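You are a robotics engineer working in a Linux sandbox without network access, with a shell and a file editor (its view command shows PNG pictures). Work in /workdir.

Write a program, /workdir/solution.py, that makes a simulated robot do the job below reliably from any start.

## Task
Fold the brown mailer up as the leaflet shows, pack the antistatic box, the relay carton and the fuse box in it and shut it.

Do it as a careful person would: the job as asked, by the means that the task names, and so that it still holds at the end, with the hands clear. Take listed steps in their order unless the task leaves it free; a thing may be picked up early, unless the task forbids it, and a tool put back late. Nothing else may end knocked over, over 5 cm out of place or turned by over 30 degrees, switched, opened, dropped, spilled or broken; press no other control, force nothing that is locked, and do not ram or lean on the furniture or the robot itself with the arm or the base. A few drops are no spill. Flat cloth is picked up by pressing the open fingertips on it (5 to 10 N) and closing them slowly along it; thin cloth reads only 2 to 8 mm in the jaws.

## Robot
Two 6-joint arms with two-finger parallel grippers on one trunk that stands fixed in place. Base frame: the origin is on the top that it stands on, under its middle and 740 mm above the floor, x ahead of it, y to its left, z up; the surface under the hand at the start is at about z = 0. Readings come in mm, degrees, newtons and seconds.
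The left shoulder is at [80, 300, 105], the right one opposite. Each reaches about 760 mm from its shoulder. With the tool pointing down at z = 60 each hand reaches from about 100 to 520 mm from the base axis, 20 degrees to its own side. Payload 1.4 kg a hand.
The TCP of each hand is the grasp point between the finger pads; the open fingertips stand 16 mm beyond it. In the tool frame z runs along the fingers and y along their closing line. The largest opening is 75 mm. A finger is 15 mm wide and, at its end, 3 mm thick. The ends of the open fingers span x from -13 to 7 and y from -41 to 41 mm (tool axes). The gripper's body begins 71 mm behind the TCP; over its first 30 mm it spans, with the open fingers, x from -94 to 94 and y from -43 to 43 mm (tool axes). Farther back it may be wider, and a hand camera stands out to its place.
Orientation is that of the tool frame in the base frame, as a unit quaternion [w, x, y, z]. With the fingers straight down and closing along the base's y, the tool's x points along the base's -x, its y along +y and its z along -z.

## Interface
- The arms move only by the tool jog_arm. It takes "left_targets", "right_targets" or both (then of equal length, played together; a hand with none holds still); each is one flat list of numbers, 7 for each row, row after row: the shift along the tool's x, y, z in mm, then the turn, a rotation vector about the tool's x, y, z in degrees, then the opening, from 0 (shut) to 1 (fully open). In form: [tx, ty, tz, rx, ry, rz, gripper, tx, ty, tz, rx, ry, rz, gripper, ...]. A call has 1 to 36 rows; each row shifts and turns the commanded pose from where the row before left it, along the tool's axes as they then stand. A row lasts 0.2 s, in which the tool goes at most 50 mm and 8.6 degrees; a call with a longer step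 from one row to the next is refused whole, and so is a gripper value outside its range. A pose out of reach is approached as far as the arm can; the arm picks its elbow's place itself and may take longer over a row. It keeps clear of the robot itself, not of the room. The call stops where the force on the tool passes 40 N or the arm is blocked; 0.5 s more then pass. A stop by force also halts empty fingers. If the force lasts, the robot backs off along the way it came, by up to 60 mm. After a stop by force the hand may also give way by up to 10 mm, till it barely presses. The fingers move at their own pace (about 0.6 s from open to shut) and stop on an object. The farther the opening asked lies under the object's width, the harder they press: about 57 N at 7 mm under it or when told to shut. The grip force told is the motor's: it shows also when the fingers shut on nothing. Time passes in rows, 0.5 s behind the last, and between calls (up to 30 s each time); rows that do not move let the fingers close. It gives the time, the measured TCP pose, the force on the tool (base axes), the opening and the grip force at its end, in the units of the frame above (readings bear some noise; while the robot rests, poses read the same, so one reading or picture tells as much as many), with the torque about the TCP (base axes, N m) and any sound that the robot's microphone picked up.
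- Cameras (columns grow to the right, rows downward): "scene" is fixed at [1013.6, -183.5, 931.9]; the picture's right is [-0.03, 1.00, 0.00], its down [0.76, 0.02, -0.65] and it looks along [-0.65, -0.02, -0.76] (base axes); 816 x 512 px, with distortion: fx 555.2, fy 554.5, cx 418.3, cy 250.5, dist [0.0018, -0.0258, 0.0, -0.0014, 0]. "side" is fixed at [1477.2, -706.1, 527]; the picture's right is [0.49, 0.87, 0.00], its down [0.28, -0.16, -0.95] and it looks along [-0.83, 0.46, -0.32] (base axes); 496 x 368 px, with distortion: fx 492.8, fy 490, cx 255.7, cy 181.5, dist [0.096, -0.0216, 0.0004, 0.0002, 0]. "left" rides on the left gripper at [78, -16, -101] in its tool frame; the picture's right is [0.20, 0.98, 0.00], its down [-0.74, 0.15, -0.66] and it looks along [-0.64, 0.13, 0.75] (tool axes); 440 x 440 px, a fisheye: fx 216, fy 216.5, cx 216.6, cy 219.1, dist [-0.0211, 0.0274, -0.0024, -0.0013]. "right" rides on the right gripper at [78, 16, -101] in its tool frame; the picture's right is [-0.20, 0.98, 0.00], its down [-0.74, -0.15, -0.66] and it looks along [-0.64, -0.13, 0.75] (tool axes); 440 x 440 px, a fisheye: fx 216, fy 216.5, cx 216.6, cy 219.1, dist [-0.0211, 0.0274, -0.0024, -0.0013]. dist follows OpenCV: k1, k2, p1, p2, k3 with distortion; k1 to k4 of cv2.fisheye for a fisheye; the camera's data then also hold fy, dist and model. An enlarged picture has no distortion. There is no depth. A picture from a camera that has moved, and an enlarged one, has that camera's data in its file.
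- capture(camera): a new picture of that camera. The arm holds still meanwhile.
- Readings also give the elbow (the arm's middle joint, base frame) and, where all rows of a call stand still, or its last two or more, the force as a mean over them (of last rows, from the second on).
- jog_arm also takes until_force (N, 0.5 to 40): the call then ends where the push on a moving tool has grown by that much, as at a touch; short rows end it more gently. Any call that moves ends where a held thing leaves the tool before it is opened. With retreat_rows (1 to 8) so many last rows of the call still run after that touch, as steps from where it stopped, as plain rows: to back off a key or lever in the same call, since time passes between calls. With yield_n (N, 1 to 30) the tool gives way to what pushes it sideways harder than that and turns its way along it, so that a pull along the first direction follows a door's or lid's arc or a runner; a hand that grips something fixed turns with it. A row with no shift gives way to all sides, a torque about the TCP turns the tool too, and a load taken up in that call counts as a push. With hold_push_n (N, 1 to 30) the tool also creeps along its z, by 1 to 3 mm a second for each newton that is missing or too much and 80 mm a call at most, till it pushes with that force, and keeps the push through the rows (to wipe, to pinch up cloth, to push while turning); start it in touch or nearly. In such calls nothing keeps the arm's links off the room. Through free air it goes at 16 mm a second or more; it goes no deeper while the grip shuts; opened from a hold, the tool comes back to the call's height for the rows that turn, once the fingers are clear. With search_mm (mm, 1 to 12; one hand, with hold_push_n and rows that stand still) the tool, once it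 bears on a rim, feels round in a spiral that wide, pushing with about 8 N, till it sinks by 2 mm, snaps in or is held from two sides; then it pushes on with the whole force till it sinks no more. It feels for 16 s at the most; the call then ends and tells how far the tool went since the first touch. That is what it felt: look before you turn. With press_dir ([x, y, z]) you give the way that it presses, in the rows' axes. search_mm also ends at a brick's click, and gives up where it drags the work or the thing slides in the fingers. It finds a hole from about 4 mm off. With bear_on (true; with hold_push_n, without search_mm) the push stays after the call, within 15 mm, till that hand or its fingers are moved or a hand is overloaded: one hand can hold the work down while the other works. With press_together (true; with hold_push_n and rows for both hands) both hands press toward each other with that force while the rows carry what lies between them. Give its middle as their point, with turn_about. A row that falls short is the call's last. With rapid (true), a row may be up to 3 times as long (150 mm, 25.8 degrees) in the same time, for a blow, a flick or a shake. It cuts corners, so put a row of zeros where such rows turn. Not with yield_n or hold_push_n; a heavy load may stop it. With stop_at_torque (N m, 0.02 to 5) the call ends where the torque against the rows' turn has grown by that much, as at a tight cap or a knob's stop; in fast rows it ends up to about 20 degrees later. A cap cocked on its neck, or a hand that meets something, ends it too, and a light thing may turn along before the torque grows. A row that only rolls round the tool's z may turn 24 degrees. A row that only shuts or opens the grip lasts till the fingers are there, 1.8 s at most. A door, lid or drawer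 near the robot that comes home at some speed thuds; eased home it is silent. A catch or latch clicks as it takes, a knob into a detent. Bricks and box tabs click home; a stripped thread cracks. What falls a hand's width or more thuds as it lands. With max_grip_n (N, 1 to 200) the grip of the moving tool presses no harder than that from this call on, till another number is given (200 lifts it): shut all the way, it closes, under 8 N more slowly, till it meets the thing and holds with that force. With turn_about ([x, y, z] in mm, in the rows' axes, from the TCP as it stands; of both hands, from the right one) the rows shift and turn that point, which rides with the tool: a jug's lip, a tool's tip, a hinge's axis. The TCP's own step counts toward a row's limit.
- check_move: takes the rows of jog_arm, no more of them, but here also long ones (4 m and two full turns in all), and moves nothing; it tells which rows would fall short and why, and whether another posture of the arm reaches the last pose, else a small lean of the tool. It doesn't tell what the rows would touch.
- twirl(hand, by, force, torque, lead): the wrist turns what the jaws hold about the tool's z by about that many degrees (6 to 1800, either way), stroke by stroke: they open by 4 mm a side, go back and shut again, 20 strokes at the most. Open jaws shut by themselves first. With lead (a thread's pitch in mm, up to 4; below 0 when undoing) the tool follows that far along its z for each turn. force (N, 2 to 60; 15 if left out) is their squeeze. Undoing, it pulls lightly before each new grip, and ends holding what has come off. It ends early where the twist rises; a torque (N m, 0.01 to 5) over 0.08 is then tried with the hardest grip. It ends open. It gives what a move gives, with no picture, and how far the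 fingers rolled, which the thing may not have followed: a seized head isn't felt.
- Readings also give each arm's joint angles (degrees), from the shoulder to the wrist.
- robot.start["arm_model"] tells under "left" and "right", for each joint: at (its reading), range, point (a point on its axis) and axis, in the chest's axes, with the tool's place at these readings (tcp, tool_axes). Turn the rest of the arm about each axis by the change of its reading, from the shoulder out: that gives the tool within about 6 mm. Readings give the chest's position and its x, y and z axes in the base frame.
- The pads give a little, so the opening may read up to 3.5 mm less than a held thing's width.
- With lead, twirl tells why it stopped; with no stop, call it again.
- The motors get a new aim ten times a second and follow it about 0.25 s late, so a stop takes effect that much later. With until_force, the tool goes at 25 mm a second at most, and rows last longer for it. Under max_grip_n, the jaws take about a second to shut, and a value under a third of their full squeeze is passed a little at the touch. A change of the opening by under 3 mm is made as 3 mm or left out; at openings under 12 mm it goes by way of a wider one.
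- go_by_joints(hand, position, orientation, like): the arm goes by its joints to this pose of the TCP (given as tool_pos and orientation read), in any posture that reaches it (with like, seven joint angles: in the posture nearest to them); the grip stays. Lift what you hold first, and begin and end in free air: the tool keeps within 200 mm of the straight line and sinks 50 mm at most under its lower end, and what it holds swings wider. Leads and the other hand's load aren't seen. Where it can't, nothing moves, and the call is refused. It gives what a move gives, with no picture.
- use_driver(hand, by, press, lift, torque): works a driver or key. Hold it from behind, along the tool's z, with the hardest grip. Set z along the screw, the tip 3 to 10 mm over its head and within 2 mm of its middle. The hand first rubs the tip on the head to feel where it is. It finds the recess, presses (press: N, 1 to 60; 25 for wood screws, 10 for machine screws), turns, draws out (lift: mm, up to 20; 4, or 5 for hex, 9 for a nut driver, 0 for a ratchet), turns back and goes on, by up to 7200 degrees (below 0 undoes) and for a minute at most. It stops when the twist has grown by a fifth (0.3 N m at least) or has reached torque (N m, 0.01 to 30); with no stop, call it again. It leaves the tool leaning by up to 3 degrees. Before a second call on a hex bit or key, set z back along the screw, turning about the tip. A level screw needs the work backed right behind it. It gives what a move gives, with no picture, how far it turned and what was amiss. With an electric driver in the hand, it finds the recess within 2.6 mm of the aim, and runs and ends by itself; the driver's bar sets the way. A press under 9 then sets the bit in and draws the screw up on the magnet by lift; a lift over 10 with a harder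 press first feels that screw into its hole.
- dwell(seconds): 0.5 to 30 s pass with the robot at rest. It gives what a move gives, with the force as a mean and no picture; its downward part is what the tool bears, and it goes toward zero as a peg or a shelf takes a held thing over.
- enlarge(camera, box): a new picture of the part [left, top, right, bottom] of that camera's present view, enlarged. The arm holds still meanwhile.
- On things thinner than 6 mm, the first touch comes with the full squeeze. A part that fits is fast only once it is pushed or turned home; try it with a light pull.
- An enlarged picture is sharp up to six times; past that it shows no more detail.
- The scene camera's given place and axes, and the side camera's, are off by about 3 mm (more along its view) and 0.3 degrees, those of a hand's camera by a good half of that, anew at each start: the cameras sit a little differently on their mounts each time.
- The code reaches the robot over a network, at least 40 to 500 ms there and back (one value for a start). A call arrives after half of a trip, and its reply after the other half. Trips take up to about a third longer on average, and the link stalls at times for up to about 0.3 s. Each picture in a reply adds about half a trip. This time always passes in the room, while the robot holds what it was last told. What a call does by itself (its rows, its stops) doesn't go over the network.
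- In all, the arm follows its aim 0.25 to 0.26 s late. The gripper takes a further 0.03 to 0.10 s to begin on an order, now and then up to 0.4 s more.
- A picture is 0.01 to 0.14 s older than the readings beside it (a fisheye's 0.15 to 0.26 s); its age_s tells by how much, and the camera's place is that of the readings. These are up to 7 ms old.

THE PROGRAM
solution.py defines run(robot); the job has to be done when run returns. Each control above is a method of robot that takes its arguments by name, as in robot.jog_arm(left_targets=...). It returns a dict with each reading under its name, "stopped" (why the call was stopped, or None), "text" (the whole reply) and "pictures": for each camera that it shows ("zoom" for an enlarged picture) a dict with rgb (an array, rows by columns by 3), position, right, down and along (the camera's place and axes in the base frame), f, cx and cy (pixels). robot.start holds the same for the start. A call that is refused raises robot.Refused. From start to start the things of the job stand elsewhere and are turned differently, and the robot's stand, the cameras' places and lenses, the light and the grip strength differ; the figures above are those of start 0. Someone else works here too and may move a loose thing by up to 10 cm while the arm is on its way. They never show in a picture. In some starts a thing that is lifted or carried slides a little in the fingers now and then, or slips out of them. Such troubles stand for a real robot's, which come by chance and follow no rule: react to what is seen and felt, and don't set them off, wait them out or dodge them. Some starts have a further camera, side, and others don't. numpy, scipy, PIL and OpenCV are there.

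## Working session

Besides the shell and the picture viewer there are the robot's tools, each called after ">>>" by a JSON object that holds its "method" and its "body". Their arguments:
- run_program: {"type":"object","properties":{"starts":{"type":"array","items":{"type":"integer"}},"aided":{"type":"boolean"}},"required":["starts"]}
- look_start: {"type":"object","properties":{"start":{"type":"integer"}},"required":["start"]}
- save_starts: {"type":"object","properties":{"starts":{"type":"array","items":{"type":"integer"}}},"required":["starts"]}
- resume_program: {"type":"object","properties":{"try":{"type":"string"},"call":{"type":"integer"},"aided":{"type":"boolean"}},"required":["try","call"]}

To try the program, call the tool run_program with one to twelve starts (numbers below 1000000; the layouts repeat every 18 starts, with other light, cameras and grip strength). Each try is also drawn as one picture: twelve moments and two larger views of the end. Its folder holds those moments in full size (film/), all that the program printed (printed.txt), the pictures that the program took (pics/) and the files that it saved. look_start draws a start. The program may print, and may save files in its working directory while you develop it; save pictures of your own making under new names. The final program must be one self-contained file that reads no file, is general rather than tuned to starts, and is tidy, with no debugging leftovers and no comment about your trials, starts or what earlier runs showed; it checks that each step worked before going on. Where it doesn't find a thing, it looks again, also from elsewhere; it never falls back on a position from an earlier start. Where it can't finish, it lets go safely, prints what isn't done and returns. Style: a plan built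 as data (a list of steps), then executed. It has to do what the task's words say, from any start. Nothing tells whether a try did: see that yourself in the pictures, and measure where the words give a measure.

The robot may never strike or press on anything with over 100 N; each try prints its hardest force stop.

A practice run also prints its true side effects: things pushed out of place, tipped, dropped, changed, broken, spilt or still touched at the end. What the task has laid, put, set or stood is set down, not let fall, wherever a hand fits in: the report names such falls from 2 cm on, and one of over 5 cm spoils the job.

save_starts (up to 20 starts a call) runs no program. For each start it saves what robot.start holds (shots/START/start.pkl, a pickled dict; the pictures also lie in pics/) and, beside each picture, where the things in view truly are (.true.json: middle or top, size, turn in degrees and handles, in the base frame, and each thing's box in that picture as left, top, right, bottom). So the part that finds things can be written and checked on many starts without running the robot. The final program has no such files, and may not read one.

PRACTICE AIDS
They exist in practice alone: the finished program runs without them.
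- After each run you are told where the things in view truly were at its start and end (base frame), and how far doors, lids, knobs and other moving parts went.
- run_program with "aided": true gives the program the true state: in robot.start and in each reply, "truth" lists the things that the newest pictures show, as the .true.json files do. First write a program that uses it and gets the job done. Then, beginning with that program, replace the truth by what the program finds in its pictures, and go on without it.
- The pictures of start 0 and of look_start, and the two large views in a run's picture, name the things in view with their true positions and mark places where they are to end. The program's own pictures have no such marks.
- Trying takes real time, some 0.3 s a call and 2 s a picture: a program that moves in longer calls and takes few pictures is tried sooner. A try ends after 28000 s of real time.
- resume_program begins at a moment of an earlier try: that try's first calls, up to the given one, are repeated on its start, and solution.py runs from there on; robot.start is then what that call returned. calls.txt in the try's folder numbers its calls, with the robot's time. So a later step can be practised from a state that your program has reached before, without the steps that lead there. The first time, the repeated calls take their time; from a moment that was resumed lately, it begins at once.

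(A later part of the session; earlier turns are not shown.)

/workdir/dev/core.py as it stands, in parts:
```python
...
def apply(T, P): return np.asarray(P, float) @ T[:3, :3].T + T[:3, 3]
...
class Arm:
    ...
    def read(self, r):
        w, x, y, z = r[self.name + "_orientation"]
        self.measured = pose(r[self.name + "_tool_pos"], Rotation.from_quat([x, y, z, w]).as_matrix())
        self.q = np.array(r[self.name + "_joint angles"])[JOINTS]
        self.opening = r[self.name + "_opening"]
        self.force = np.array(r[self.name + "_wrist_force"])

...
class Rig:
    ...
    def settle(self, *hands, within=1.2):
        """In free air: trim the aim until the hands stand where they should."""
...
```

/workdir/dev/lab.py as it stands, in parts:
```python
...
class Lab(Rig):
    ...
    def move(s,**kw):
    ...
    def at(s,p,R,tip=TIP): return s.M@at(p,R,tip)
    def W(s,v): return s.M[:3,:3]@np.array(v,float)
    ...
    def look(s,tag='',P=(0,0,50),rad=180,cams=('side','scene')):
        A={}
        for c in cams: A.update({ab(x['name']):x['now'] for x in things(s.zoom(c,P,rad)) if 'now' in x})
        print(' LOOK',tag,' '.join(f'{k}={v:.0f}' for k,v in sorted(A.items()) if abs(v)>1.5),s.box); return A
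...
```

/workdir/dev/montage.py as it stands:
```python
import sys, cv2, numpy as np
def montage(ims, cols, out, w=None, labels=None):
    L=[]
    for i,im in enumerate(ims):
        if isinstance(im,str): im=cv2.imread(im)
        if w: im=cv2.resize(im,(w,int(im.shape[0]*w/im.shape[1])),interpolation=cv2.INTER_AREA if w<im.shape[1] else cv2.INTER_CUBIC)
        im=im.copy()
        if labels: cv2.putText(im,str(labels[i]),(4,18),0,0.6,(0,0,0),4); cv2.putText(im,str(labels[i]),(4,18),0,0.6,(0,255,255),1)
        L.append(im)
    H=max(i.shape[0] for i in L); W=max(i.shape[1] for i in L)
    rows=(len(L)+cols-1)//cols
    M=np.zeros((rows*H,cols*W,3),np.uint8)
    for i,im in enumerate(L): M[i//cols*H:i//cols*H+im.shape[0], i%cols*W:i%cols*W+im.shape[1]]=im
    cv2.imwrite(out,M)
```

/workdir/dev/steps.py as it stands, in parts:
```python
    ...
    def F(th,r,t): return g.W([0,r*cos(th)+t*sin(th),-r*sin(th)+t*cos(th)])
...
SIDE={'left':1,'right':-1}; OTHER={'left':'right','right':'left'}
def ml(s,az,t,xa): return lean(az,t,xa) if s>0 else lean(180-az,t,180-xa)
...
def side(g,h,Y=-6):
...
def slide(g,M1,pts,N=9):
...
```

```bash
cd /workdir; cat dev/lab.py; echo ------; cat dev/steps.py; echo -----; cat solution.py; echo ----; cat dev/o.sh dev/z.sh
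```

```text
import sys,pickle,glob
from core import *
import core
from model import frame
from cam import project
np.set_printoptions(suppress=True,precision=1,linewidth=200)
OFFS={0:{'left':[-0.09,0.47,0.25,-0.51,-1.14,-3.9],'right':[1.12,-0.18,0.73,-1.59,2.7,2.93]}}
def things(r):
    t=r.get('truth') or []
    return t['things'] if isinstance(t,dict) else t
def ab(n): return ''.join(w[0] for w in n.split()[2:]).upper()
class Lab(Rig):
    def __init__(s,robot,start=0):
        sys.stdout=open('out.txt','w',buffering=1)
        S=pickle.load(open(f'/workdir/shots/{start}/start.pkl','rb')); s.cams=S['pictures']
        if 't' not in robot.start: robot.start=robot.dwell(seconds=0.5)
        Rig.__init__(s,robot,S['arm_model']); s.M=np.eye(4); s.states={}; s.log=[]; s.A={}
        for h in HANDS: s.arm[h].offset=np.array(OFFS[start][h]); s.arm[h].restart()
        r=robot.start
        if r['t']>1:
            St={}
            for f in sorted(glob.glob('/workdir/runs/*/state2.pkl')): St.update(pickle.load(open(f,'rb')))
            d=lambda k:abs(k[0]-r['t'])*10+np.linalg.norm(np.r_[r['left_tool_pos'],r['right_tool_pos']]-k[1])
            k=min(list(St)[::-1],key=d,default=None)
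            if k and d(k)<6:
                arms,s.M=St[k]
                for h in HANDS: s.arm[h].__dict__.update(arms[h])
            else: print('no saved state')
        s.see(r)
    def see(s,r):
        for x in things(r):
            if 'now' in x: s.A[ab(x['name'])]=x['now']
            if x['name']=='brown mailer': s.box=(*x['centre'],x['yaw'],x['tilt'])
    def refresh(s): s.M=place(s.box[0],s.box[1],s.box[3])
    def move(s,**kw):
        for h in HANDS:
            p=kw.get(h)
            if p is not None:
                w=p[-1] if isinstance(p,list) else p; T=w.T if isinstance(w,Way) else w
                if T is not None: kw.setdefault('_chk',{})[h]=T
        chk=kw.pop('_chk',{}); ok=Rig.move(s,**kw); r=s.reading; s.see(r)
        for h,T in chk.items():
            D=inv(T)@s.arm[h].fk(s.arm[h].goal); e=np.linalg.norm(rotvec(D[:3,:3]))
            if e>4 and ok and T[2,3]<70: print(f'  ({h} limit: {e:.0f} deg off)')
        extra=[l for l in r['text'].split('\n') if not l.startswith(('t:','left_','right_','chest','truth','stops so far')) and 'joints allow' not in l]
        if extra: print('  NOTE',r['t'],' / '.join(extra)[:200])
        s.states[(r['t'],tuple(r['left_tool_pos'])+tuple(r['right_tool_pos']))]=({h:{k:getattr(s.arm[h],k) for k in('command','goal','bend','drag','trim','grip')} for h in HANDS},s.M)
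        pickle.dump(s.states,open('state2.pkl','wb'))
        if not ok: raise Failed(r['stopped'] or 'reach')
        return ok
    def at(s,p,R,tip=TIP): return s.M@at(p,R,tip)
    def W(s,v): return s.M[:3,:3]@np.array(v,float)
    def tell(s,tag,*hs,show=''):
        o=f"{tag} t={s.reading['t']:.0f}"; Mi=inv(s.M); f=lambda v:','.join(f'{x:.0f}' for x in v)
        for h in hs:
            a=s.arm[h]; p=apply(Mi,a.tip()); o+=f" | {h[0]} ({f(p)}) e({f(p-apply(Mi@a.fk(a.goal),TIP))}) P({','.join(f'{x:.1f}' for x in Mi[:3,:3]@a.pressing())})"+(f" o{a.opening:.0f}" if a.opening>1.5 else '')
        now={ab(x['name']):x['now'] for x in things(s.reading) if 'now' in x}
        b=s.box; d=apply(Mi,b[:3]); o+=' | '+' '.join(f"{k}={now[k]:.0f}" for k in show.split() if k in now)+f" box({f(d)}) {b[3]-heading(s.M):.0f}"+(f" tilt {b[4]}" if b[4] else '')
        print(o)
    def zoom(s,cam,P=(0,0,40),rad=200):
        c=s.cams[cam]; P=apply(s.M,P); u=project(c,P); k=rad/np.linalg.norm(P-c['position'])*c['f']; hh,ww=c['rgb'].shape[:2]
        r=s.robot.enlarge(camera=cam,box=[int(b) for b in(max(0,u[0]-k*ww/hh),max(0,u[1]-k),min(ww,u[0]+k*ww/hh),min(hh,u[1]+k))]); s.see(r); return r
    def look(s,tag='',P=(0,0,50),rad=180,cams=('side','scene')):
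        A={}
        for c in cams: A.update({ab(x['name']):x['now'] for x in things(s.zoom(c,P,rad)) if 'now' in x})
        print(' LOOK',tag,' '.join(f'{k}={v:.0f}' for k,v in sorted(A.items()) if abs(v)>1.5),s.box); return A
    def home(s,*hs):
        s.move(**{h:Way(s.at([230*k,-20,150],lean(90-90*k,35,90-90*k)),straight=False) for h,k in(('left',1),('right',-1)) if not hs or h in hs})
    def hold(s,h,p,R,N=20,op=0):
        s.move(**{h:[Way(s.at([*p,95],R),op,straight=False),s.at([*p,14],R)]},still=1); s.settle(h,within=2); T=s.at([*p,3],R)
        s.move(**{h:[T,Way(T,force=-N*UP)]},speed=60,still=1); s.tell('hold',h)
    def letgo(s,h,up=95):
        T=s.arm[h].true(); s.move(**{h:[T,pose(UP*up)@T]},speed=100)

def guarded(f):
    def run(robot):
        g=Lab(robot)
        try: f(g)
        except Failed as e: print('FAILED',e); g.look()
    return run
------
from lab import *
def front(g,h="right",X=-28,N=22):
    def R(th): s=np.clip((th-30)/60,0,1); return lean(210-30*s,45-10*s,185-5*s)
    def P(th,rho): return np.array([X,-66.6-rho*cos(th),1.5+rho*sin(th)])
    def polar():
        p=apply(inv(g.M),g.arm[h].tip()); return np.degrees(np.arctan2(p[2]-1.5,-66.6-p[1])),np.hypot(p[2]-1.5,-66.6-p[1])
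    def F(th,r,t): return g.W([0,r*cos(th)+t*sin(th),-r*sin(th)+t*cos(th)])
    p=P(0,86)
    g.move(**{h:[Way(g.at(p+[0,0,80],R(0)),0,straight=False),g.at(p+[0,0,1],R(0))]},still=1); g.settle(h); g.tell('by',h,show='FW')
    g.move(**{h:[g.at(P(1,68),R(0)),Way(g.at(P(1,66),R(0)),force=F(10,4,1))]},speed=40,still=1); g.tell('on',h,show='FW')
    for i in range(14):
        th,rho=polar(); t=th+12+0.1*th; rho=max(55,min(rho,68)-(3 if t>45 else 0))
        if t>145: break
        g.move(**{h:Way(g.at(P(t,rho),R(t)),force=F(t,4*np.clip((70-t)/30,0,1),1.5+0.03*t))},speed=50); g.tell(f'front {t:.0f} {rho:.0f}',h,show='FW LFE')
    if th>100:
        T=g.at(P(152,55),R(158)); g.move(**{h:Way(T,force=F(160,0,N))},speed=50,still=12); g.tell('press',h,show='FW LFE RFE'); g.look()
        g.move(**{h:[g.at(P(th,55),R(th)) for th in(140,110,80)]+[g.at(P(70,110),R(90))]},speed=80); g.look()
SIDE={'left':1,'right':-1}; OTHER={'left':'right','right':'left'}
def ml(s,az,t,xa): return lean(az,t,xa) if s>0 else lean(180-az,t,180-xa)
def key(x,keys): return [np.interp(x,list(keys),[v[i] for v in keys.values()]) for i in range(len(next(iter(keys.values()))))]
def ear(g,h,f,wall,e0=-40,top=145):
    s=SIDE[h]; n=('f' if f<0 else 'b')+'ear'+('+' if s>0 else '-'); tag=('R' if s>0 else 'L')+('FE' if f<0 else 'BE')
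    keys={-40:(-5,58,32,31),0:(-5,58,45,32),45:(-5,56,65,32),135:(-8,56,65,32)} if f>0 else {-60:(0,15,110,36),0:(0,25,120,36),135:(15,35,135,36)}
    def Wy(e,rho=46,back=5,N=0,up=0,**kw):
        az,t,xa,z=key(e,keys); F=frame(n,{'front':wall,'back':wall,n:e})
        return Way(g.at(apply(F,[s*(105+rho),f*(66.6+z),-back])+UP*up,ml(s,az,t,xa)),force=g.W(F[:3,2])*N,**kw)
    if f>0: g.move(**{h:[Wy(-15,100,0,up=40,grip=0,straight=False),Wy(e0+4,90,0),Wy(e0,66,16)]},speed=100)
    else: g.move(**{h:[Wy(e0,46,14,up=70,grip=0,straight=False),Wy(e0,46,14)]},speed=100)
    g.tell('behind',h,show=tag+' RLW LLW')
    if f>0: g.move(**{h:[Wy(e0,55,8,N=1),Wy(e0+10,50,6,N=1.5)]},speed=60); g.tell('hook',h,show=tag+' RLW LLW')
    for es in((-20,-10,5),(20,35,50),(70,90,110),(125,top)):
        g.move(**{h:[Wy(e,N=1.5) for e in es]},speed=60); g.tell(f'{tag} {es[-1]}',h,show=tag+' RLW LLW FW BW')
    g.move(**{h:[Wy(120),Wy(90),Wy(60,back=8),Wy(50,75,12,up=15)]},speed=100); g.tell('out',h,show=tag)
def side(g,h,Y=-6):
    s=SIDE[h]; k='R' if s>0 else 'L'; show=' '.join(k+x for x in('OW','WT','IW','FE','BE'))+' FW BW'
    def Wy(x,z,t,op=0,F=(0,0),**kw):
        tip=np.array([1.5,-s*(op/2+1.5),16]); return Way(g.at([s*x,Y,z],ml(s,0,t,90),tip),op,g.W([s*F[0],0,F[1]]),tip,**kw)
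    def tell(tag):
        a=g.arm[h]; p=apply(inv(g.M),a.tip(np.array([1.5,-s*(a.opening/2+1.5),16]))); g.tell(f'{tag} B={p[[0,2]]}',h,show=show)
    g.move(**{h:[Wy(265,60,58,straight=False),Wy(262,7,58)]},still=1); g.settle(h); tell('by')
    g.move(**{h:[Wy(250,4,58),Wy(220,5,58,F=(-1.5,-1))]},speed=50); tell('in')
    for a in(15,30,45,60,75,88):
        g.move(**{h:Wy(108+110*cos(a),1.5+110*sin(a),np.interp(a,(45,90),(58,35)),F=np.array([-sin(a),cos(a)])*1.5)},speed=60); tell(f'up {a}')
    g.look()
    for p,op in((20,20),(45,40),(70,42),(90,42)):
        g.move(**{h:Wy(105-40*sin(p)+3*cos(p),69.5+40*cos(p)+3*sin(p),np.interp(p,(0,90),(35,20)),op,np.array([-cos(p),-sin(p)])*3.5)},speed=50); tell(f'over {p}')
    g.look()
    for z,x,t,op in((58,66,15,42),(45,68,8,40),(34,72,3,36)):
        g.move(**{h:Wy(x,z,t,op,(-1,-4.5))},speed=40); tell(f'down {z}')
    g.look()
    for op in(24,12,0):
        g.move(**{h:Wy(108-op if op else 102,32,0,op,(0,-2))},speed=40,still=3,squeeze=25); tell(f'shut {op}')
    g.look()
def slide(g,M1,pts,N=9):
    R={h:g.M[:3,:3]@ml(SIDE[h],0,20,0) for h in HANDS}; M0=g.M
    T=lambda h,M,z=3,d=0:at(apply(M,[*pts[h],z])+d,R[h])
    g.move(**{h:[Way(T(h,M0,100),0,straight=False),T(h,M0,15)] for h in HANDS},still=1)
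    g.move(**{h:[T(h,M0),Way(T(h,M0),force=-N*UP)] for h in HANDS},speed=50,still=1)
    off={h:(g.arm[h].tip()-apply(M0,[*pts[h],3]))*[1,1,0] for h in HANDS}
    u={h:unit(apply(M1,[*pts[h],0])-apply(M0,[*pts[h],0])) for h in HANDS}
    g.move(**{h:[Way(T(h,blend(M0,M1,s),3,off[h]),force=0.35*N*u[h]-N*UP) for s in(0.02,.25,.5,.75,1)] for h in HANDS},speed=60,still=1)
    d={h:0 for h in HANDS}
    for i in range(3):
        e={h:(apply(M1,[*pts[h],3])+off[h]-g.arm[h].tip())*[1,1,0] for h in HANDS}; g.tell('slide',*HANDS)
        if max(np.linalg.norm(e[h]) for h in HANDS)<4: break
        d={h:d[h]+e[h] for h in HANDS}; g.move(**{h:Way(T(h,M1,3,off[h]+d[h]),force=0.35*N*u[h]-N*UP) for h in HANDS},speed=40,still=1)
    cur={h:g.arm[h].true() for h in HANDS}
    g.move(**{h:[Way(cur[h],force=-N*UP),cur[h],pose([0,0,90])@cur[h]] for h in HANDS},speed=80); g.refresh(); print('slid',g.box)
-----
import sys; sys.path.insert(0,'/workdir/dev')
from steps import *
@guarded
def run(g):
    g.letgo('right'); g.home(); g.refresh()
    slide(g,place(362,-35,90),{'left':(145,0),'right':(-145,0)}); g.home('left')
    g.hold('right',(-50,0),lean(180,25,180),op=50)
    ear(g,'left',1,82); g.look(); ear(g,'left',-1,92); g.home('left'); A=g.look()
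    if g.A['RFE']<50 or g.A['RBE']<50: return
    side(g,'left')
----
cd /workdir; R=$(ls runs | tail -1 | cut -d_ -f1); for d in runs/${R}_*; do echo "== $d"; cut -c1-220 $d/out.txt; tail -4 $d/printed.txt | cut -c1-300; done
cd /workdir; python3 -c "
import sys,glob; sys.path.insert(0,'dev')
from montage import *
R=sorted(glob.glob('runs/*'))[-1]
f=sorted(glob.glob(R+'/pics/*zoom*.png')); idx=eval('$1'); f=[f[i] for i in idx] if idx else f
montage(f,${2:-3},'out/m1.png',w=${3:-560},labels=[x.split('/')[-1][:3] for x in f])
"
```

```bash
cd /workdir; cat dev/model.py; echo -----
```

```text
import numpy as np, cv2, pickle
from kin import *
from flat import arc
np.set_printoptions(suppress=True,precision=1,linewidth=200)
AM=pickle.load(open('/workdir/shots/0/start.pkl','rb'))['arm_model']; CH={h:Chain(AM[h]) for h in('left','right')}
def mir(p): p=np.array(p,float); return np.vstack([p,p[::-1]*[-1,1]])
def miry(p): p=np.array(p,float); return np.vstack([p,p[::-1]*[1,-1]])
PAN={'base':(None,None,None,mir([(108.3,-66.6),(108.3,66.6)])),
 'front':('base',(0,-66.6),(0,-1),mir([*arc((0,-134),11,90,0,3),(105,-134),(105,-66.6)])),
 'back':('base',(0,66.6),(0,1),mir([(105,66.6),(105,134.6)])),
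 'lid':('back',(0,134.6),(0,1),mir([(97,134.6),(97,263.5)])),
 'tuck':('lid',(0,263.5),(0,1),mir([(92.8,263.5),*arc((70.8,303.5),22,0,90,4)]))}
for s,k in((1,'+'),(-1,'-')):
    m=np.array([s,1])
    PAN['outer'+k]=('base',(108.3*s,0),(s,0),miry([(108.3,68),(176.3,68)])*m)
    PAN['top'+k]=('outer'+k,(176.3*s,0),(s,0),miry([(176.3,63.6),(183,63.6)])*m)
    PAN['inner'+k]=('top'+k,(183*s,0),(s,0),miry([(183,63.6),(248,60)])*m)
    PAN['fear'+k]=('front',(105*s,0),(s,0),np.array([(105,-69.5),(105,-132.5),(142,-130),(166,-117),(166,-70)])*m)
    PAN['bear'+k]=('back',(105*s,0),(s,0),np.array([(105,69.5),(105,132.5),(142,130),(166,117),(166,70)])*m)
    PAN['wing'+k]=('lid',(97*s,0),(s,0),np.array([(97,135),(112,140),(124,148),(140,165),(155.4,190),(155.4,236),(97,257)])*m)
def frame(n,A):
    par,h,d,_=PAN[n]
    if par is None: return np.eye(4)
    p=np.array([*h,1.5]); R=rot(np.cross([*d,0],[0,0,1])*A.get(n,0)); return frame(par,A)@pose(p-R@p,R)
def tf(T,P): return np.asarray(P,float)@T[:3,:3].T+T[:3,3]
def _pts(poly,step=7):
    lo,hi=poly.min(0),poly.max(0); X,Y=np.meshgrid(np.arange(lo[0],hi[0],step),np.arange(lo[1],hi[1],step)); P=np.c_[X.ravel(),Y.ravel()]
    P=[p for p in P if cv2.pointPolygonTest(poly.astype(np.float32),tuple(map(float,p)),False)>=0]
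    for a,b in zip(poly,np.roll(poly,-1,0)): P+=list(np.linspace(a,b,int(np.linalg.norm(b-a)/3)+2))
    P=np.array(P); return np.c_[P,np.full(len(P),1.5)]
PTS={n:_pts(PAN[n][3]) for n in PAN}
from scipy.spatial import ConvexHull
class Hull:
    def __init__(s,V):
        s.V=np.array(V,float); h=ConvexHull(s.V); s.E=np.unique(np.round(h.equations,5),axis=0); s.F=h.simplices
        ed={tuple(sorted((f[i],f[(i+1)%3]))) for f in s.F for i in range(3)}
        s.P=np.vstack([np.linspace(s.V[a],s.V[b],int(np.linalg.norm(s.V[a]-s.V[b])/14)+2) for a,b in ed])
    def d(s,P): return (P@s.E[:,:3].T+s.E[:,3]).max(1)
def boxv(lo,hi): return [(x,y,z) for x in(lo[0],hi[0]) for y in(lo[1],hi[1]) for z in(lo[2],hi[2])]
def cyl(a,b,r):
    a,b=np.array(a,float),np.array(b,float); z=(b-a)/np.linalg.norm(b-a); x=np.cross(z,[.3,.5,.8]); x/=np.linalg.norm(x); y=np.cross(z,x)
    return [c+r*(np.cos(t)*x+np.sin(t)*y) for c in(a,b) for t in np.arange(8)*np.pi/4]
FT=Hull([(x,y,z) for xs,z,t in(((-4,7),16,3),((-27,7),-10,7)) for x in xs for y in(0,t)])
FU=Hull([(x,y,z) for xs,z,t in(((-27,7),-10,7),((-45,7),-30,14),((-68,7),-47,21),((-93,7),-56,24),((-93,7),-66,28)) for x in xs for y in(0,t)])
RAIL=Hull(boxv((-95,-43,-90),(7,43,-66))); MOT=Hull(cyl((-44,0,-90),(-44,0,-145),31))
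CAM={h:Hull(boxv((72,s*18-15,-124),(100,s*18+15,-94))+boxv((-20,-12,-140),(-15,12,-125))) for h,s in(('left',-1),('right',1))}
def _link(h):
    c=CH[h]; p=c.pt; a=c.ax
    return [(Hull(cyl(p[4]-a[4]*75,p[4]+a[4]*50,33)),4),(Hull(cyl(p[3]-a[3]*42,p[3]+a[3]*42,33)),3),(Hull(cyl(p[2]+[60,0,50],p[3],30)),3),(Hull(cyl(p[2]-a[2]*45,p[2]+a[2]*45,38)),2),(Hull(cyl(p[1],p[2],32)),2),(Hull(cyl(p[0]*[1,1,0],p[0]*[1,1,0]+[0,0,140],52)),0)]
LINK={h:_link(h) for h in CH}
def parts(h,q,op):
    c=CH[h]; T=c.fk(q); fl=np.diag([1.,-1,1,1]); o=pose((0,op/2,0))
    L=[('tipP',FT,T@o),('tipM',FT,T@fl@o),('finger',FU,T@o),('finger',FU,T@fl@o),('rail',RAIL,T),('motor',MOT,T),('cam',CAM[h],T)]
    for i,(H,k) in enumerate(LINK[h]):
        qq=c.at.copy(); qq[:k]=q[:k]; L.append((('wrist','pitch','fore','elbow','upper','foot')[i],H,c.fk(qq)@inv(c.T0)))
    return L
MAST=[('mast',Hull(cyl((0,0,0),(0,0,60),50)),np.eye(4)),('pole',Hull(cyl((0,0,0),(0,0,700),20)),np.eye(4))]
def sd(L,P,skip=()):
    best=(1e9,'')
    for n,H,T in L:
        if n in skip: continue
        d=H.d(tf(np.linalg.inv(T),P)).min()
        if d<best[0]: best=(d,n)
    return best
def cloud(L,skip=()): return np.vstack([tf(T,H.P) for n,H,T in L if n not in skip])
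def gap(L1,L2):
    a=sd(L1,cloud(L2)); b=sd(L2,cloud(L1)); return round(min(a[0],b[0])),a[1]+'/'+b[1]
def card(L,M,A,skip=('tipP','tipM'),names=None):
    r=[(*sd(L,tf(M@frame(n,A),PTS[n]),skip+('foot',)),n) for n in names or PAN]; d,a,b=min(r); return round(d-1.5),a+'/'+b
def floor(L): d,n=min((tf(T,H.V)[:,2].min(),n) for n,H,T in L if n not in('tipP','tipM','foot','finger')); return round(d),n
def solve(h,T,q=None):
    c=CH[h]; best=None
    d=T[:2,3]-c.pt[0][:2]; az=-np.degrees(np.arctan2(d[1],d[0]))
    for q0 in([] if q is None else [q])+[np.r_[az,c.at[1:4],90,0],np.r_[az,c.at[1:3],30,90,0]]:
        s,e=c.ik(T,q0); s=(s-c.at+180)%360-180+c.at; m=c.margin(s).min()-e
        if best is None or m>best[1]: best=(s,m)
        if m>0: break
    return best
def draw(Ls,M,A,views=((90,20),(0,20),(0,89)),c=None,s=1.0,size=(420,380),text=''):
    c=M[:3,3]+[-40,0,70] if c is None else np.array(c); ims=[]
    for az,el in views:
        R=rot([0,0,az])@rot([0,-el,0]); u,v,w=R[:,1],-R[:,2],R[:,0]; F=[]
        for n in PAN:
            P=tf(M@frame(n,A),np.c_[PAN[n][3],np.full(len(PAN[n][3]),1.5)]); F.append((P,(110,160,210),True))
        for k,L in enumerate(Ls):
            for n,H,T in L:
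                V=tf(T,H.V)
                for f in H.F: F.append((V[f],((150,110,90),(90,140,90),(150,150,150))[min(k,2)],False))
        W,Hh=size; im=np.full((Hh,W,3),255,np.uint8); zb=np.full((Hh,W),-1e9); X,Y=np.meshgrid(np.arange(W),np.arange(Hh))
        for P,col,edge in F:
            Q=np.c_[(P-c)@u*s+W/2,(P-c)@v*s+Hh/2,(P-c)@w*s]; N=np.cross(Q-Q[0],np.roll(Q,-1,0)-Q[0]).sum(0)
            if abs(N[2])<1e-3: continue
            x0,y0=np.clip(Q[:,:2].min(0).astype(int),0,(W,Hh)); x1,y1=np.clip(Q[:,:2].max(0).astype(int)+2,0,(W,Hh))
            if x1<=x0 or y1<=y0: continue
            m=np.zeros((y1-y0,x1-x0),np.uint8); pp=np.round(Q[:,:2]-[x0,y0]).astype(np.int32); cv2.fillPoly(m,[pp],1)
            if edge: cv2.polylines(m,[pp],True,2)
            sl=np.s_[y0:y1,x0:x1]; z=np.clip(Q[0,2]-(N[0]*(X[sl]-Q[0,0])+N[1]*(Y[sl]-Q[0,1]))/N[2],Q[:,2].min(),Q[:,2].max()); ok=(m>0)&(z>zb[sl]); zb[sl][ok]=z[ok]
            sh=0.55+0.45*abs(N@[.3,-.5,.8])/np.linalg.norm(N); im[sl][ok]=np.array(col)*sh; im[sl][ok&(m==2)]=(20,40,60)
        ims.append(im)
    o=np.hstack(ims); cv2.putText(o,text,(4,14),0,0.5,(0,0,200),1); return o
def axes(z,x):
    z=np.array(z,float); z/=np.linalg.norm(z); x=np.array(x,float); x=x-(x@z)*z; x/=np.linalg.norm(x); return np.c_[x,np.cross(z,x),z]
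def place(x,y,yaw): return pose((x,y,0),rot([0,0,yaw]))
sin=lambda a:np.sin(np.radians(a)); cos=lambda a:np.cos(np.radians(a))
TIP=np.array([1.5,0,16.])
def lean(az,tilt,xaz):
    "tool axes: wrist lies toward azimuth az (mailer frame, from +X), tilt from upright; camera toward azimuth xaz before tilting"
    return rot(np.array([-sin(az),cos(az),0])*tilt)@axes((0,0,-1),(cos(xaz),sin(xaz),0))
def at(p,R,tip=TIP): return pose(np.asarray(p,float)-R@tip,R)
def score(h,M,T,As,op=0,other=None,q=None,skip=('tipP','tipM')):
    q,m=solve(h,M@T,q)
    if m<0: return (m,999,999,999),q,None
    L=parts(h,q,op); c=min(card(L,M,A,skip) for A in As); o=gap(L,(other or [])+MAST)
    return (round(m),c,floor(L),o),q,L
def worst(s): return min(x if np.isscalar(x) else x[0] for x in s)
def pry_pose(e,n,xdir,side,th,B=-68,op=60):
    e=np.array([*e,0.]); n=np.array([*n,0.]); Z=np.array([0,0,1.]); t=np.cross(Z,n); t*=np.sign(t@np.array([*xdir,0]))
    R=axes(-Z*cos(side)-t*sin(side),t); sg=np.sign(R[:,1]@n)
    return at(e+n*B+Z*3,rot(np.cross(n,Z)*th)@R,np.array([1.5,-sg*(op/2+1.5),16]))
def show(r,k=5):
    for x in sorted(r,key=lambda x:-x[0])[:k]: print('  ',*x)
def sc(h,M,T,As,op=0,other=None,names=None,skip=('tipP','tipM'),q=None):
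    q,m=solve(h,M@T,q)
    if m<0: return (round(m),999,999,999),None
    L=parts(h,q,op); return (round(m),min(card(L,M,A,skip,names) for A in As),floor(L),gap(L,(other or [])+MAST)),L
def ear_tip(s,f,e,wall=85,rho=44,z=34):
    n=('f' if f<0 else 'b')+'ear'+('+' if s>0 else '-'); return tf(frame(n,{'front':wall,'back':wall,n:e}),[s*(105+rho),f*(66.6+z),-3]),n
def own(L): return gap([x for x in L if x[0] in('finger','rail','motor','cam','wrist','pitch')],[x for x in L if x[0] in('upper','foot')])
-----
```

```bash
cd /workdir; sh dev/o.sh | tail -32; ls runs/026_start0/pics | tail -20; grep -n "" runs/026_start0/calls.txt | tail -50 | cut -c1-90; sh dev/z.sh "[-8,-7,-6,-5,-4,-3]" 2 700
```

```text
RBE 145 t=275 | l (72,41,38) e(1,1,0) P(0.6,0.1,0.2) | RBE=141 RLW=5 FW=91 BW=82 box(0,-1,2) 0
out t=278 | l (165,21,57) e(2,-2,2) P(0.2,-0.3,-0.1) | RBE=72 box(0,-1,2) 0
 LOOK  BW=82 FW=91 LBE=-37 LFE=-41 RBE=72 RIW=13 RLW=5 (358.0, -36.0, 2.0, 90.0, 0)
behind t=281 | l (132,-108,36) e(2,-1,-3) P(0.8,-0.3,1.0) | RFE=-40 box(0,-1,2) 0
RFE 5 t=283 | l (153,-62,36) e(1,6,-2) P(0.7,0.2,0.5) | RFE=14 FW=91 BW=82 box(0,-1,2) 0
RFE 50 t=285 | l (139,-34,37) e(-0,1,0) P(0.0,0.3,0.6) | RFE=49 FW=91 BW=82 box(0,-1,2) 0
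RFE 110 t=286 | l (95,-23,38) e(-0,-3,2) P(-0.6,-0.7,-0.1) | RFE=104 FW=89 BW=82 box(0,-1,2) 0
RFE 145 t=288 | l (72,-40,41) e(1,-6,5) P(-0.8,-1.0,-0.8) | RFE=136 FW=83 BW=82 box(0,-1,2) 0
out t=290 | l (166,-18,51) e(2,-1,0) P(0.3,-0.2,0.2) | RFE=69 box(0,-1,2) 0
 LOOK  BW=82 FW=83 L=-14 LBE=-37 LFE=-41 LIW=13 RIW=13 RLW=5 (358.0, -36.0, 2.0, 90.0, 0)
by B=[261.8   6.2] t=299 | l (263,-5,5) e(-0,1,-1) P(1.4,-0.1,1.0) | ROW=-0 RWT=0 RIW=13 FW=83 BW=82 box(0,-1,2) 0
in B=[219.3   1.1] t=301 | l (220,-5,-0) e(-1,1,-4) P(1.0,-0.1,0.7) | ROW=3 RWT=2 RIW=17 RFE=69 RBE=71 FW=83 BW=82 box(0,-1,2) 0
up 15 B=[212.3  33.3] t=302 | l (213,-6,32) e(-2,0,3) P(0.7,-0.5,0.9) | ROW=10 RWT=6 RIW=22 RFE=69 RBE=71 FW=83 BW=82 box(0,-1,2) 0
up 30 B=[201.7  57.6] t=303 | l (202,-6,56) e(-2,-0,1) P(1.1,-0.1,1.7) | ROW=22 RWT=6 RIW=23 RFE=69 RBE=71 FW=83 BW=82 box(0,-1,2) 0
up 45 B=[186.5  81. ] t=304 | l (187,-8,80) e(1,-2,2) P(-0.9,-0.2,0.5) | ROW=26 RWT=14 RIW=35 RFE=70 RBE=71 FW=82 BW=82 box(0,-1,2) 0
up 60 B=[161.6 100. ] t=306 | l (163,-9,99) e(-1,-3,3) P(-0.7,-0.0,0.4) | ROW=42 RWT=14 RIW=34 RFE=79 RBE=78 FW=83 BW=82 box(0,-1,2) 0
up 75 B=[133.8 113. ] t=307 | l (135,-9,112) e(-3,-3,5) P(-0.8,0.1,-0.5) | ROW=60 RWT=12 RIW=30 RFE=84 RBE=83 FW=83 BW=82 box(0,-1,2) 0
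up 88 B=[108.  116.9] t=308 | l (109,-9,116) e(-4,-3,5) P(-0.7,0.1,-0.8) | ROW=73 RWT=11 RIW=29 RFE=86 RBE=86 FW=83 BW=82 box(0,-1,2) 0
 LOOK  BW=82 FW=83 LBE=-37 LFE=-41 RBE=86 RFE=86 RIW=29 RLW=5 ROW=73 RWT=11 (358.0, -36.0, 2.0, 90.0, 0)
over 20 B=[ 83.2 116.2] t=309 | l (93,-8,110) e(-11,-2,8) P(-0.7,-0.3,-1.8) o20 | ROW=85 RWT=10 RIW=28 RFE=89 RBE=89 FW=83 BW=82 box(0,-1,2) 0
over 45 B=[ 70.8 106.1] t=310 | l (90,-7,96) e(-8,-1,6) P(-0.5,-0.1,-3.1) o40 | ROW=90 RWT=13 RIW=33 RFE=90 RBE=90 FW=83 BW=82 box(0,-1,2) 0
over 70 B=[61.2 92.7] t=311 | l (82,-7,83) e(-7,-1,6) P(-0.1,-0.3,-4.5) o43 | ROW=90 RWT=17 RIW=46 RFE=90 RBE=90 FW=83 BW=82 box(0,-1,2) 0
over 90 B=[60.  90.1] t=312 | l (81,-6,81) e(-5,-0,17) P(-1.4,-0.6,-9.4) o43 | ROW=90 RWT=20 RIW=47 RFE=90 RBE=90 FW=83 BW=82 box(0,-1,2) 0
 LOOK  BW=82 FW=83 LBE=-37 LFE=-41 RBE=90 RFE=90 RIW=47 RLW=5 ROW=90 RWT=20 (358.0, -36.0, 2.0, 90.0, 0)
down 58 B=[57.8 86.3] t=314 | l (80,-7,79) e(-8,-1,27) P(-2.6,-0.6,-14.1) o43 | ROW=90 RWT=28 RIW=42 RFE=90 RBE=90 FW=83 BW=82 box(0,-1,2) 0
down 45 B=[57.5 79.3] t=314 | l (78,-7,75) e(-11,-1,33) P(-2.1,-0.5,-16.6) o40 | ROW=90 RWT=48 RIW=32 RFE=91 RBE=91 FW=83 BW=82 box(0,-1,2) 0
down 34 B=[58.4 71.8] t=316 | l (78,-7,69) e(-14,-1,36) P(-1.6,-0.7,-18.3) o36 | ROW=90 RWT=76 RIW=30 RFE=92 RBE=93 FW=83 BW=83 box(0,-1,2) 0
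 LOOK  BW=83 FW=84 LBE=-37 LFE=-41 RBE=93 RFE=92 RIW=30 RLW=5 ROW=90 RWT=76 (358.0, -36.0, 2.0, 90.0, 0)
shut 24 B=[71.2 67.3] t=317 | l (85,-7,66) e(-13,-1,34) P(-0.1,-0.4,-15.5) o24 | ROW=90 RWT=88 RIW=28 RFE=91 RBE=92 FW=84 BW=84 box(0,-1,2) 0
shut 12 B=[84.6 64.8] t=319 | l (92,-8,64) e(-12,-2,32) P(-0.1,-0.3,-15.0) o12 | ROW=90 RWT=96 RIW=28 RFE=90 RBE=90 FW=86 BW=86 box(0,-1,2) 0
shut 0 B=[93.7 61.8] t=320 | l (95,-7,62) e(-8,-1,30) P(-0.2,-0.1,-13.8) | ROW=90 RWT=98 RIW=31 RFE=90 RBE=90 FW=86 BW=86 box(0,-1,2) 0
 LOOK  BW=86 FW=86 LBE=-37 LFE=-41 RBE=90 RFE=90 RIW=31 RLW=5 ROW=90 RWT=98 (358.0, -36.0, 2.0, 90.0, 0)
240_zoom.json
240_zoom.png
241_zoom.json
241_zoom.png
252_zoom.json
252_zoom.png
253_zoom.json
253_zoom.png
258_zoom.json
258_zoom.png
259_zoom.json
259_zoom.png
263_zoom.json
263_zoom.png
264_zoom.json
264_zoom.png
269_zoom.json
269_zoom.png
270_zoom.json
270_zoom.png
176:176 256.4 s jog_arm
177:177 259.0 s jog_arm
178:178 260.5 s jog_arm
179:179 262.7 s jog_arm
180:180 264.9 s jog_arm
181:181 268.2 s jog_arm
182:182 269.6 s jog_arm
183:183 271.0 s jog_arm
184:184 272.2 s jog_arm
185:185 274.0 s jog_arm
186:186 275.4 s jog_arm
187:187 277.7 s jog_arm
188:188 277.7 s enlarge
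189:189 277.9 s enlarge
190:190 281.4 s jog_arm
191:191 283.2 s jog_arm
192:192 284.6 s jog_arm
193:193 286.4 s jog_arm
194:194 287.8 s jog_arm
195:195 290.0 s jog_arm
196:196 293.9 s jog_arm
197:197 294.0 s enlarge
198:198 294.2 s enlarge
199:199 297.9 s jog_arm
200:200 298.9 s jog_arm
201:201 300.7 s jog_arm
202:202 301.9 s jog_arm
203:203 303.1 s jog_arm
204:204 304.3 s jog_arm
205:205 305.5 s jog_arm
206:206 306.7 s jog_arm
207:207 307.9 s jog_arm
208:208 308.0 s enlarge
209:209 308.1 s enlarge
210:210 309.2 s jog_arm
211:211 310.2 s jog_arm
212:212 311.2 s jog_arm
213:213 312.2 s jog_arm
214:214 312.3 s enlarge
215:215 312.4 s enlarge
216:216 313.5 s jog_arm
217:217 314.5 s jog_arm
218:218 315.5 s jog_arm
219:219 315.6 s enlarge
220:220 315.8 s enlarge
221:221 317.4 s jog_arm
222:222 318.8 s jog_arm
223:223 320.2 s jog_arm
224:224 320.3 s enlarge
225:225 320.4 s enlarge
```

View /workdir/out/m1.png

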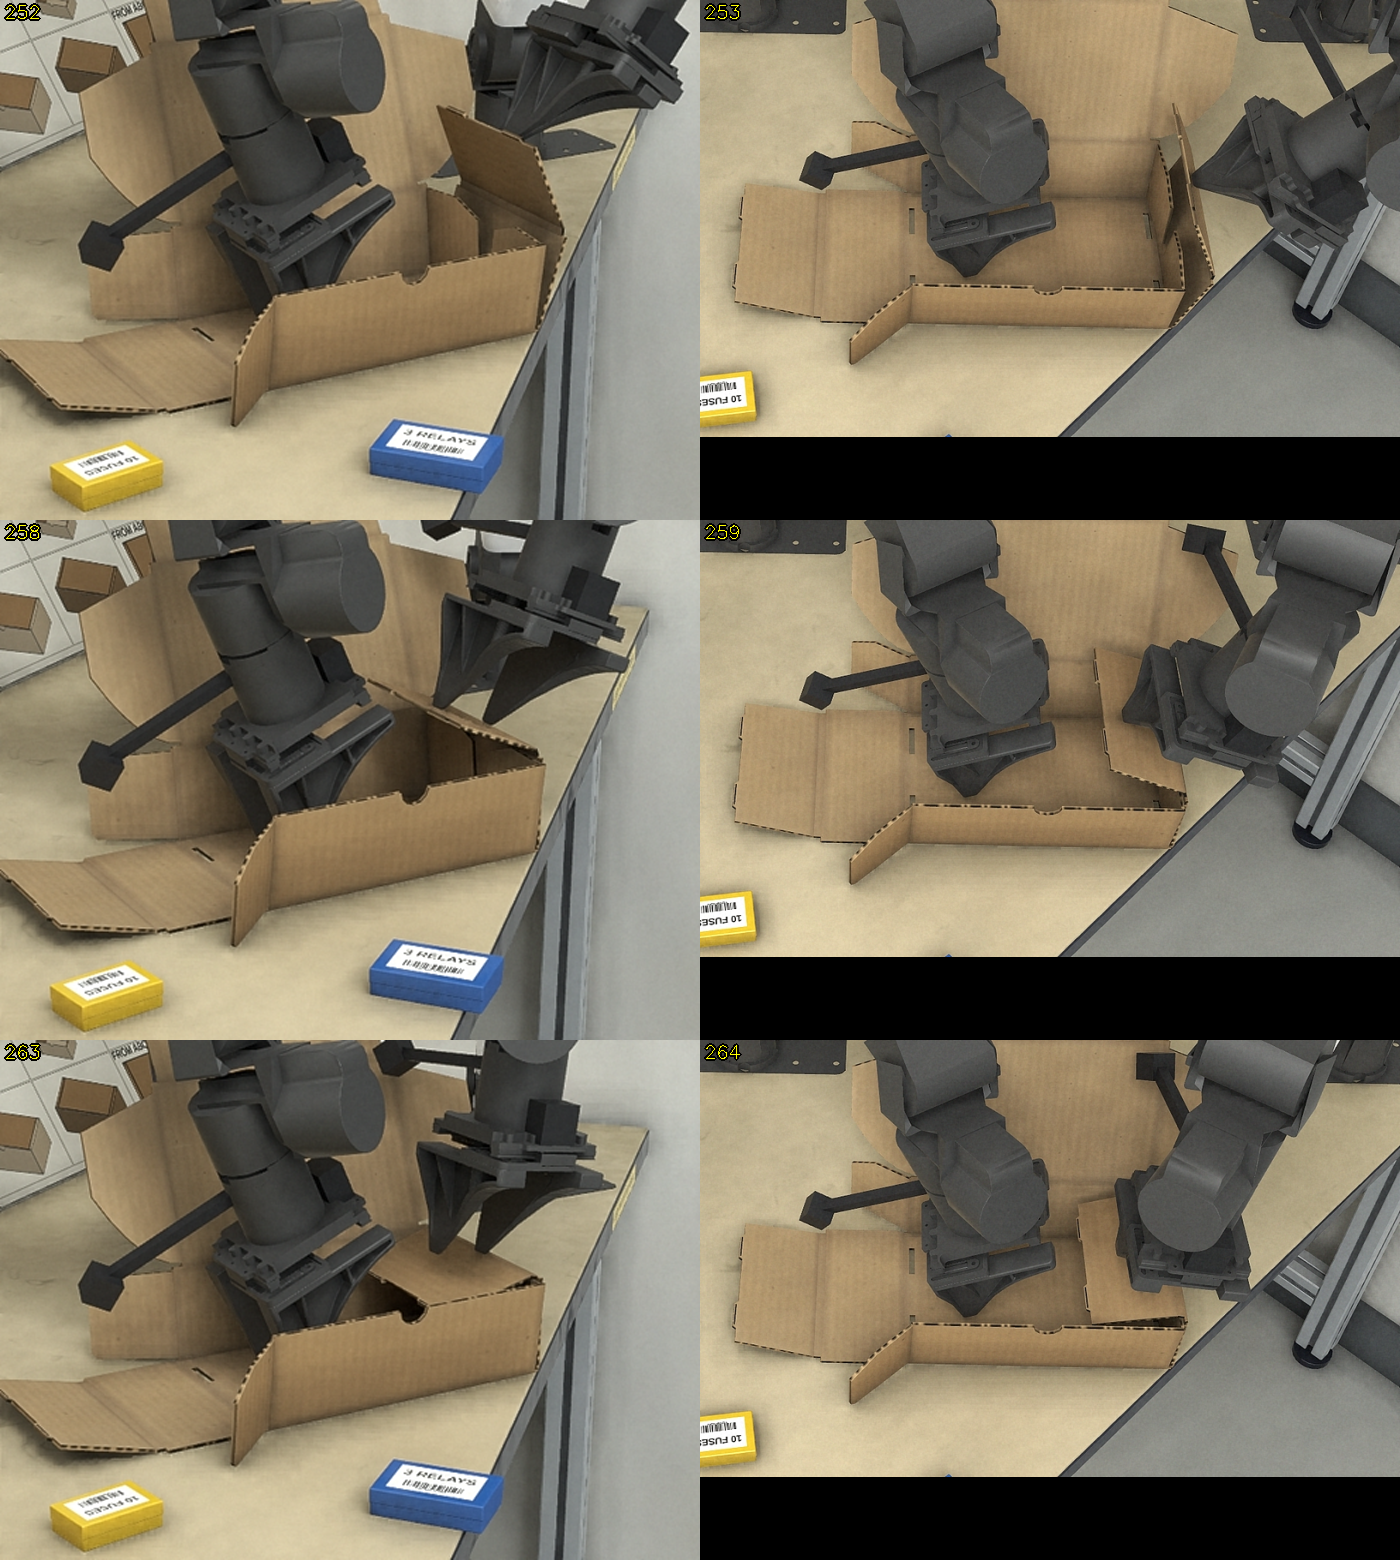

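```bash
cd /workdir; python3 - <<'E'
s=open('dev/steps.py').read()
a=s.index("def side(g"); b=s.index("def slide(")
new='''def side(g,h,Y=-6,part='ab'):
    s=SIDE[h]; k='R' if s>0 else 'L'; show=' '.join(k+x for x in('OW','WT','IW','FE','BE'))+' FW BW'
    def Wy(x,z,t,op=0,F=(0,0),**kw):
        tip=np.array([1.5,-s*(op/2+1.5),16]); return Way(g.at([s*x,Y,z],ml(s,0,t,90),tip),op,g.W([s*F[0],0,F[1]]),tip,**kw)
    def tell(tag):
        a=g.arm[h]; p=apply(inv(g.M),a.tip(np.array([1.5,-s*(a.opening/2+1.5),16]))); g.tell(f'{tag} B={p[[0,2]]}',h,show=show)
    if 'a' in part:
        g.move(**{h:[Wy(265,60,58,straight=False),Wy(262,7,58)]},still=1); g.settle(h); tell('by')
        g.move(**{h:[Wy(250,4,58),Wy(220,5,58,F=(-1.5,-1))]},speed=50); tell('in')
        for a in(15,30,45,60,75,88):
            g.move(**{h:Wy(108+110*cos(a),1.5+110*sin(a),np.interp(a,(45,90),(58,35)),F=np.array([-sin(a),cos(a)])*1.5)},speed=60); tell(f'up {a}')
        g.look()
    for p,op,t in((20,40,32),(45,66,28),(70,66,24),(90,66,20),(110,60,16),(130,48,10),(150,34,5)):
        g.move(**{h:Wy(105-42*sin(p)+3*cos(p),69.5+42*cos(p)+3*sin(p),t,op,np.array([-cos(p),-sin(p)])*2.5)},speed=50); tell(f'over {p}')
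        if p in(90,150): g.look()
    for op,x in((24,88),(14,96),(0,103)):
        g.move(**{h:Wy(x,28,0,op,(0,-1))},speed=40,still=3,squeeze=25); tell(f'shut {op}')
    g.look()
    g.move(**{h:[Wy(88,28,0,32)]},still=3); g.move(**{h:[Wy(88,100,0,32)]}); tell('off'); g.look()
'''
open('dev/steps.py','w').write(s[:a]+new+s[b:])
E
cat > solution.py <<'E'
import sys; sys.path.insert(0,'/workdir/dev')
from steps import *
@guarded
def run(g):
    side(g,'left',part='b')
E
```

```text
(no output)
```

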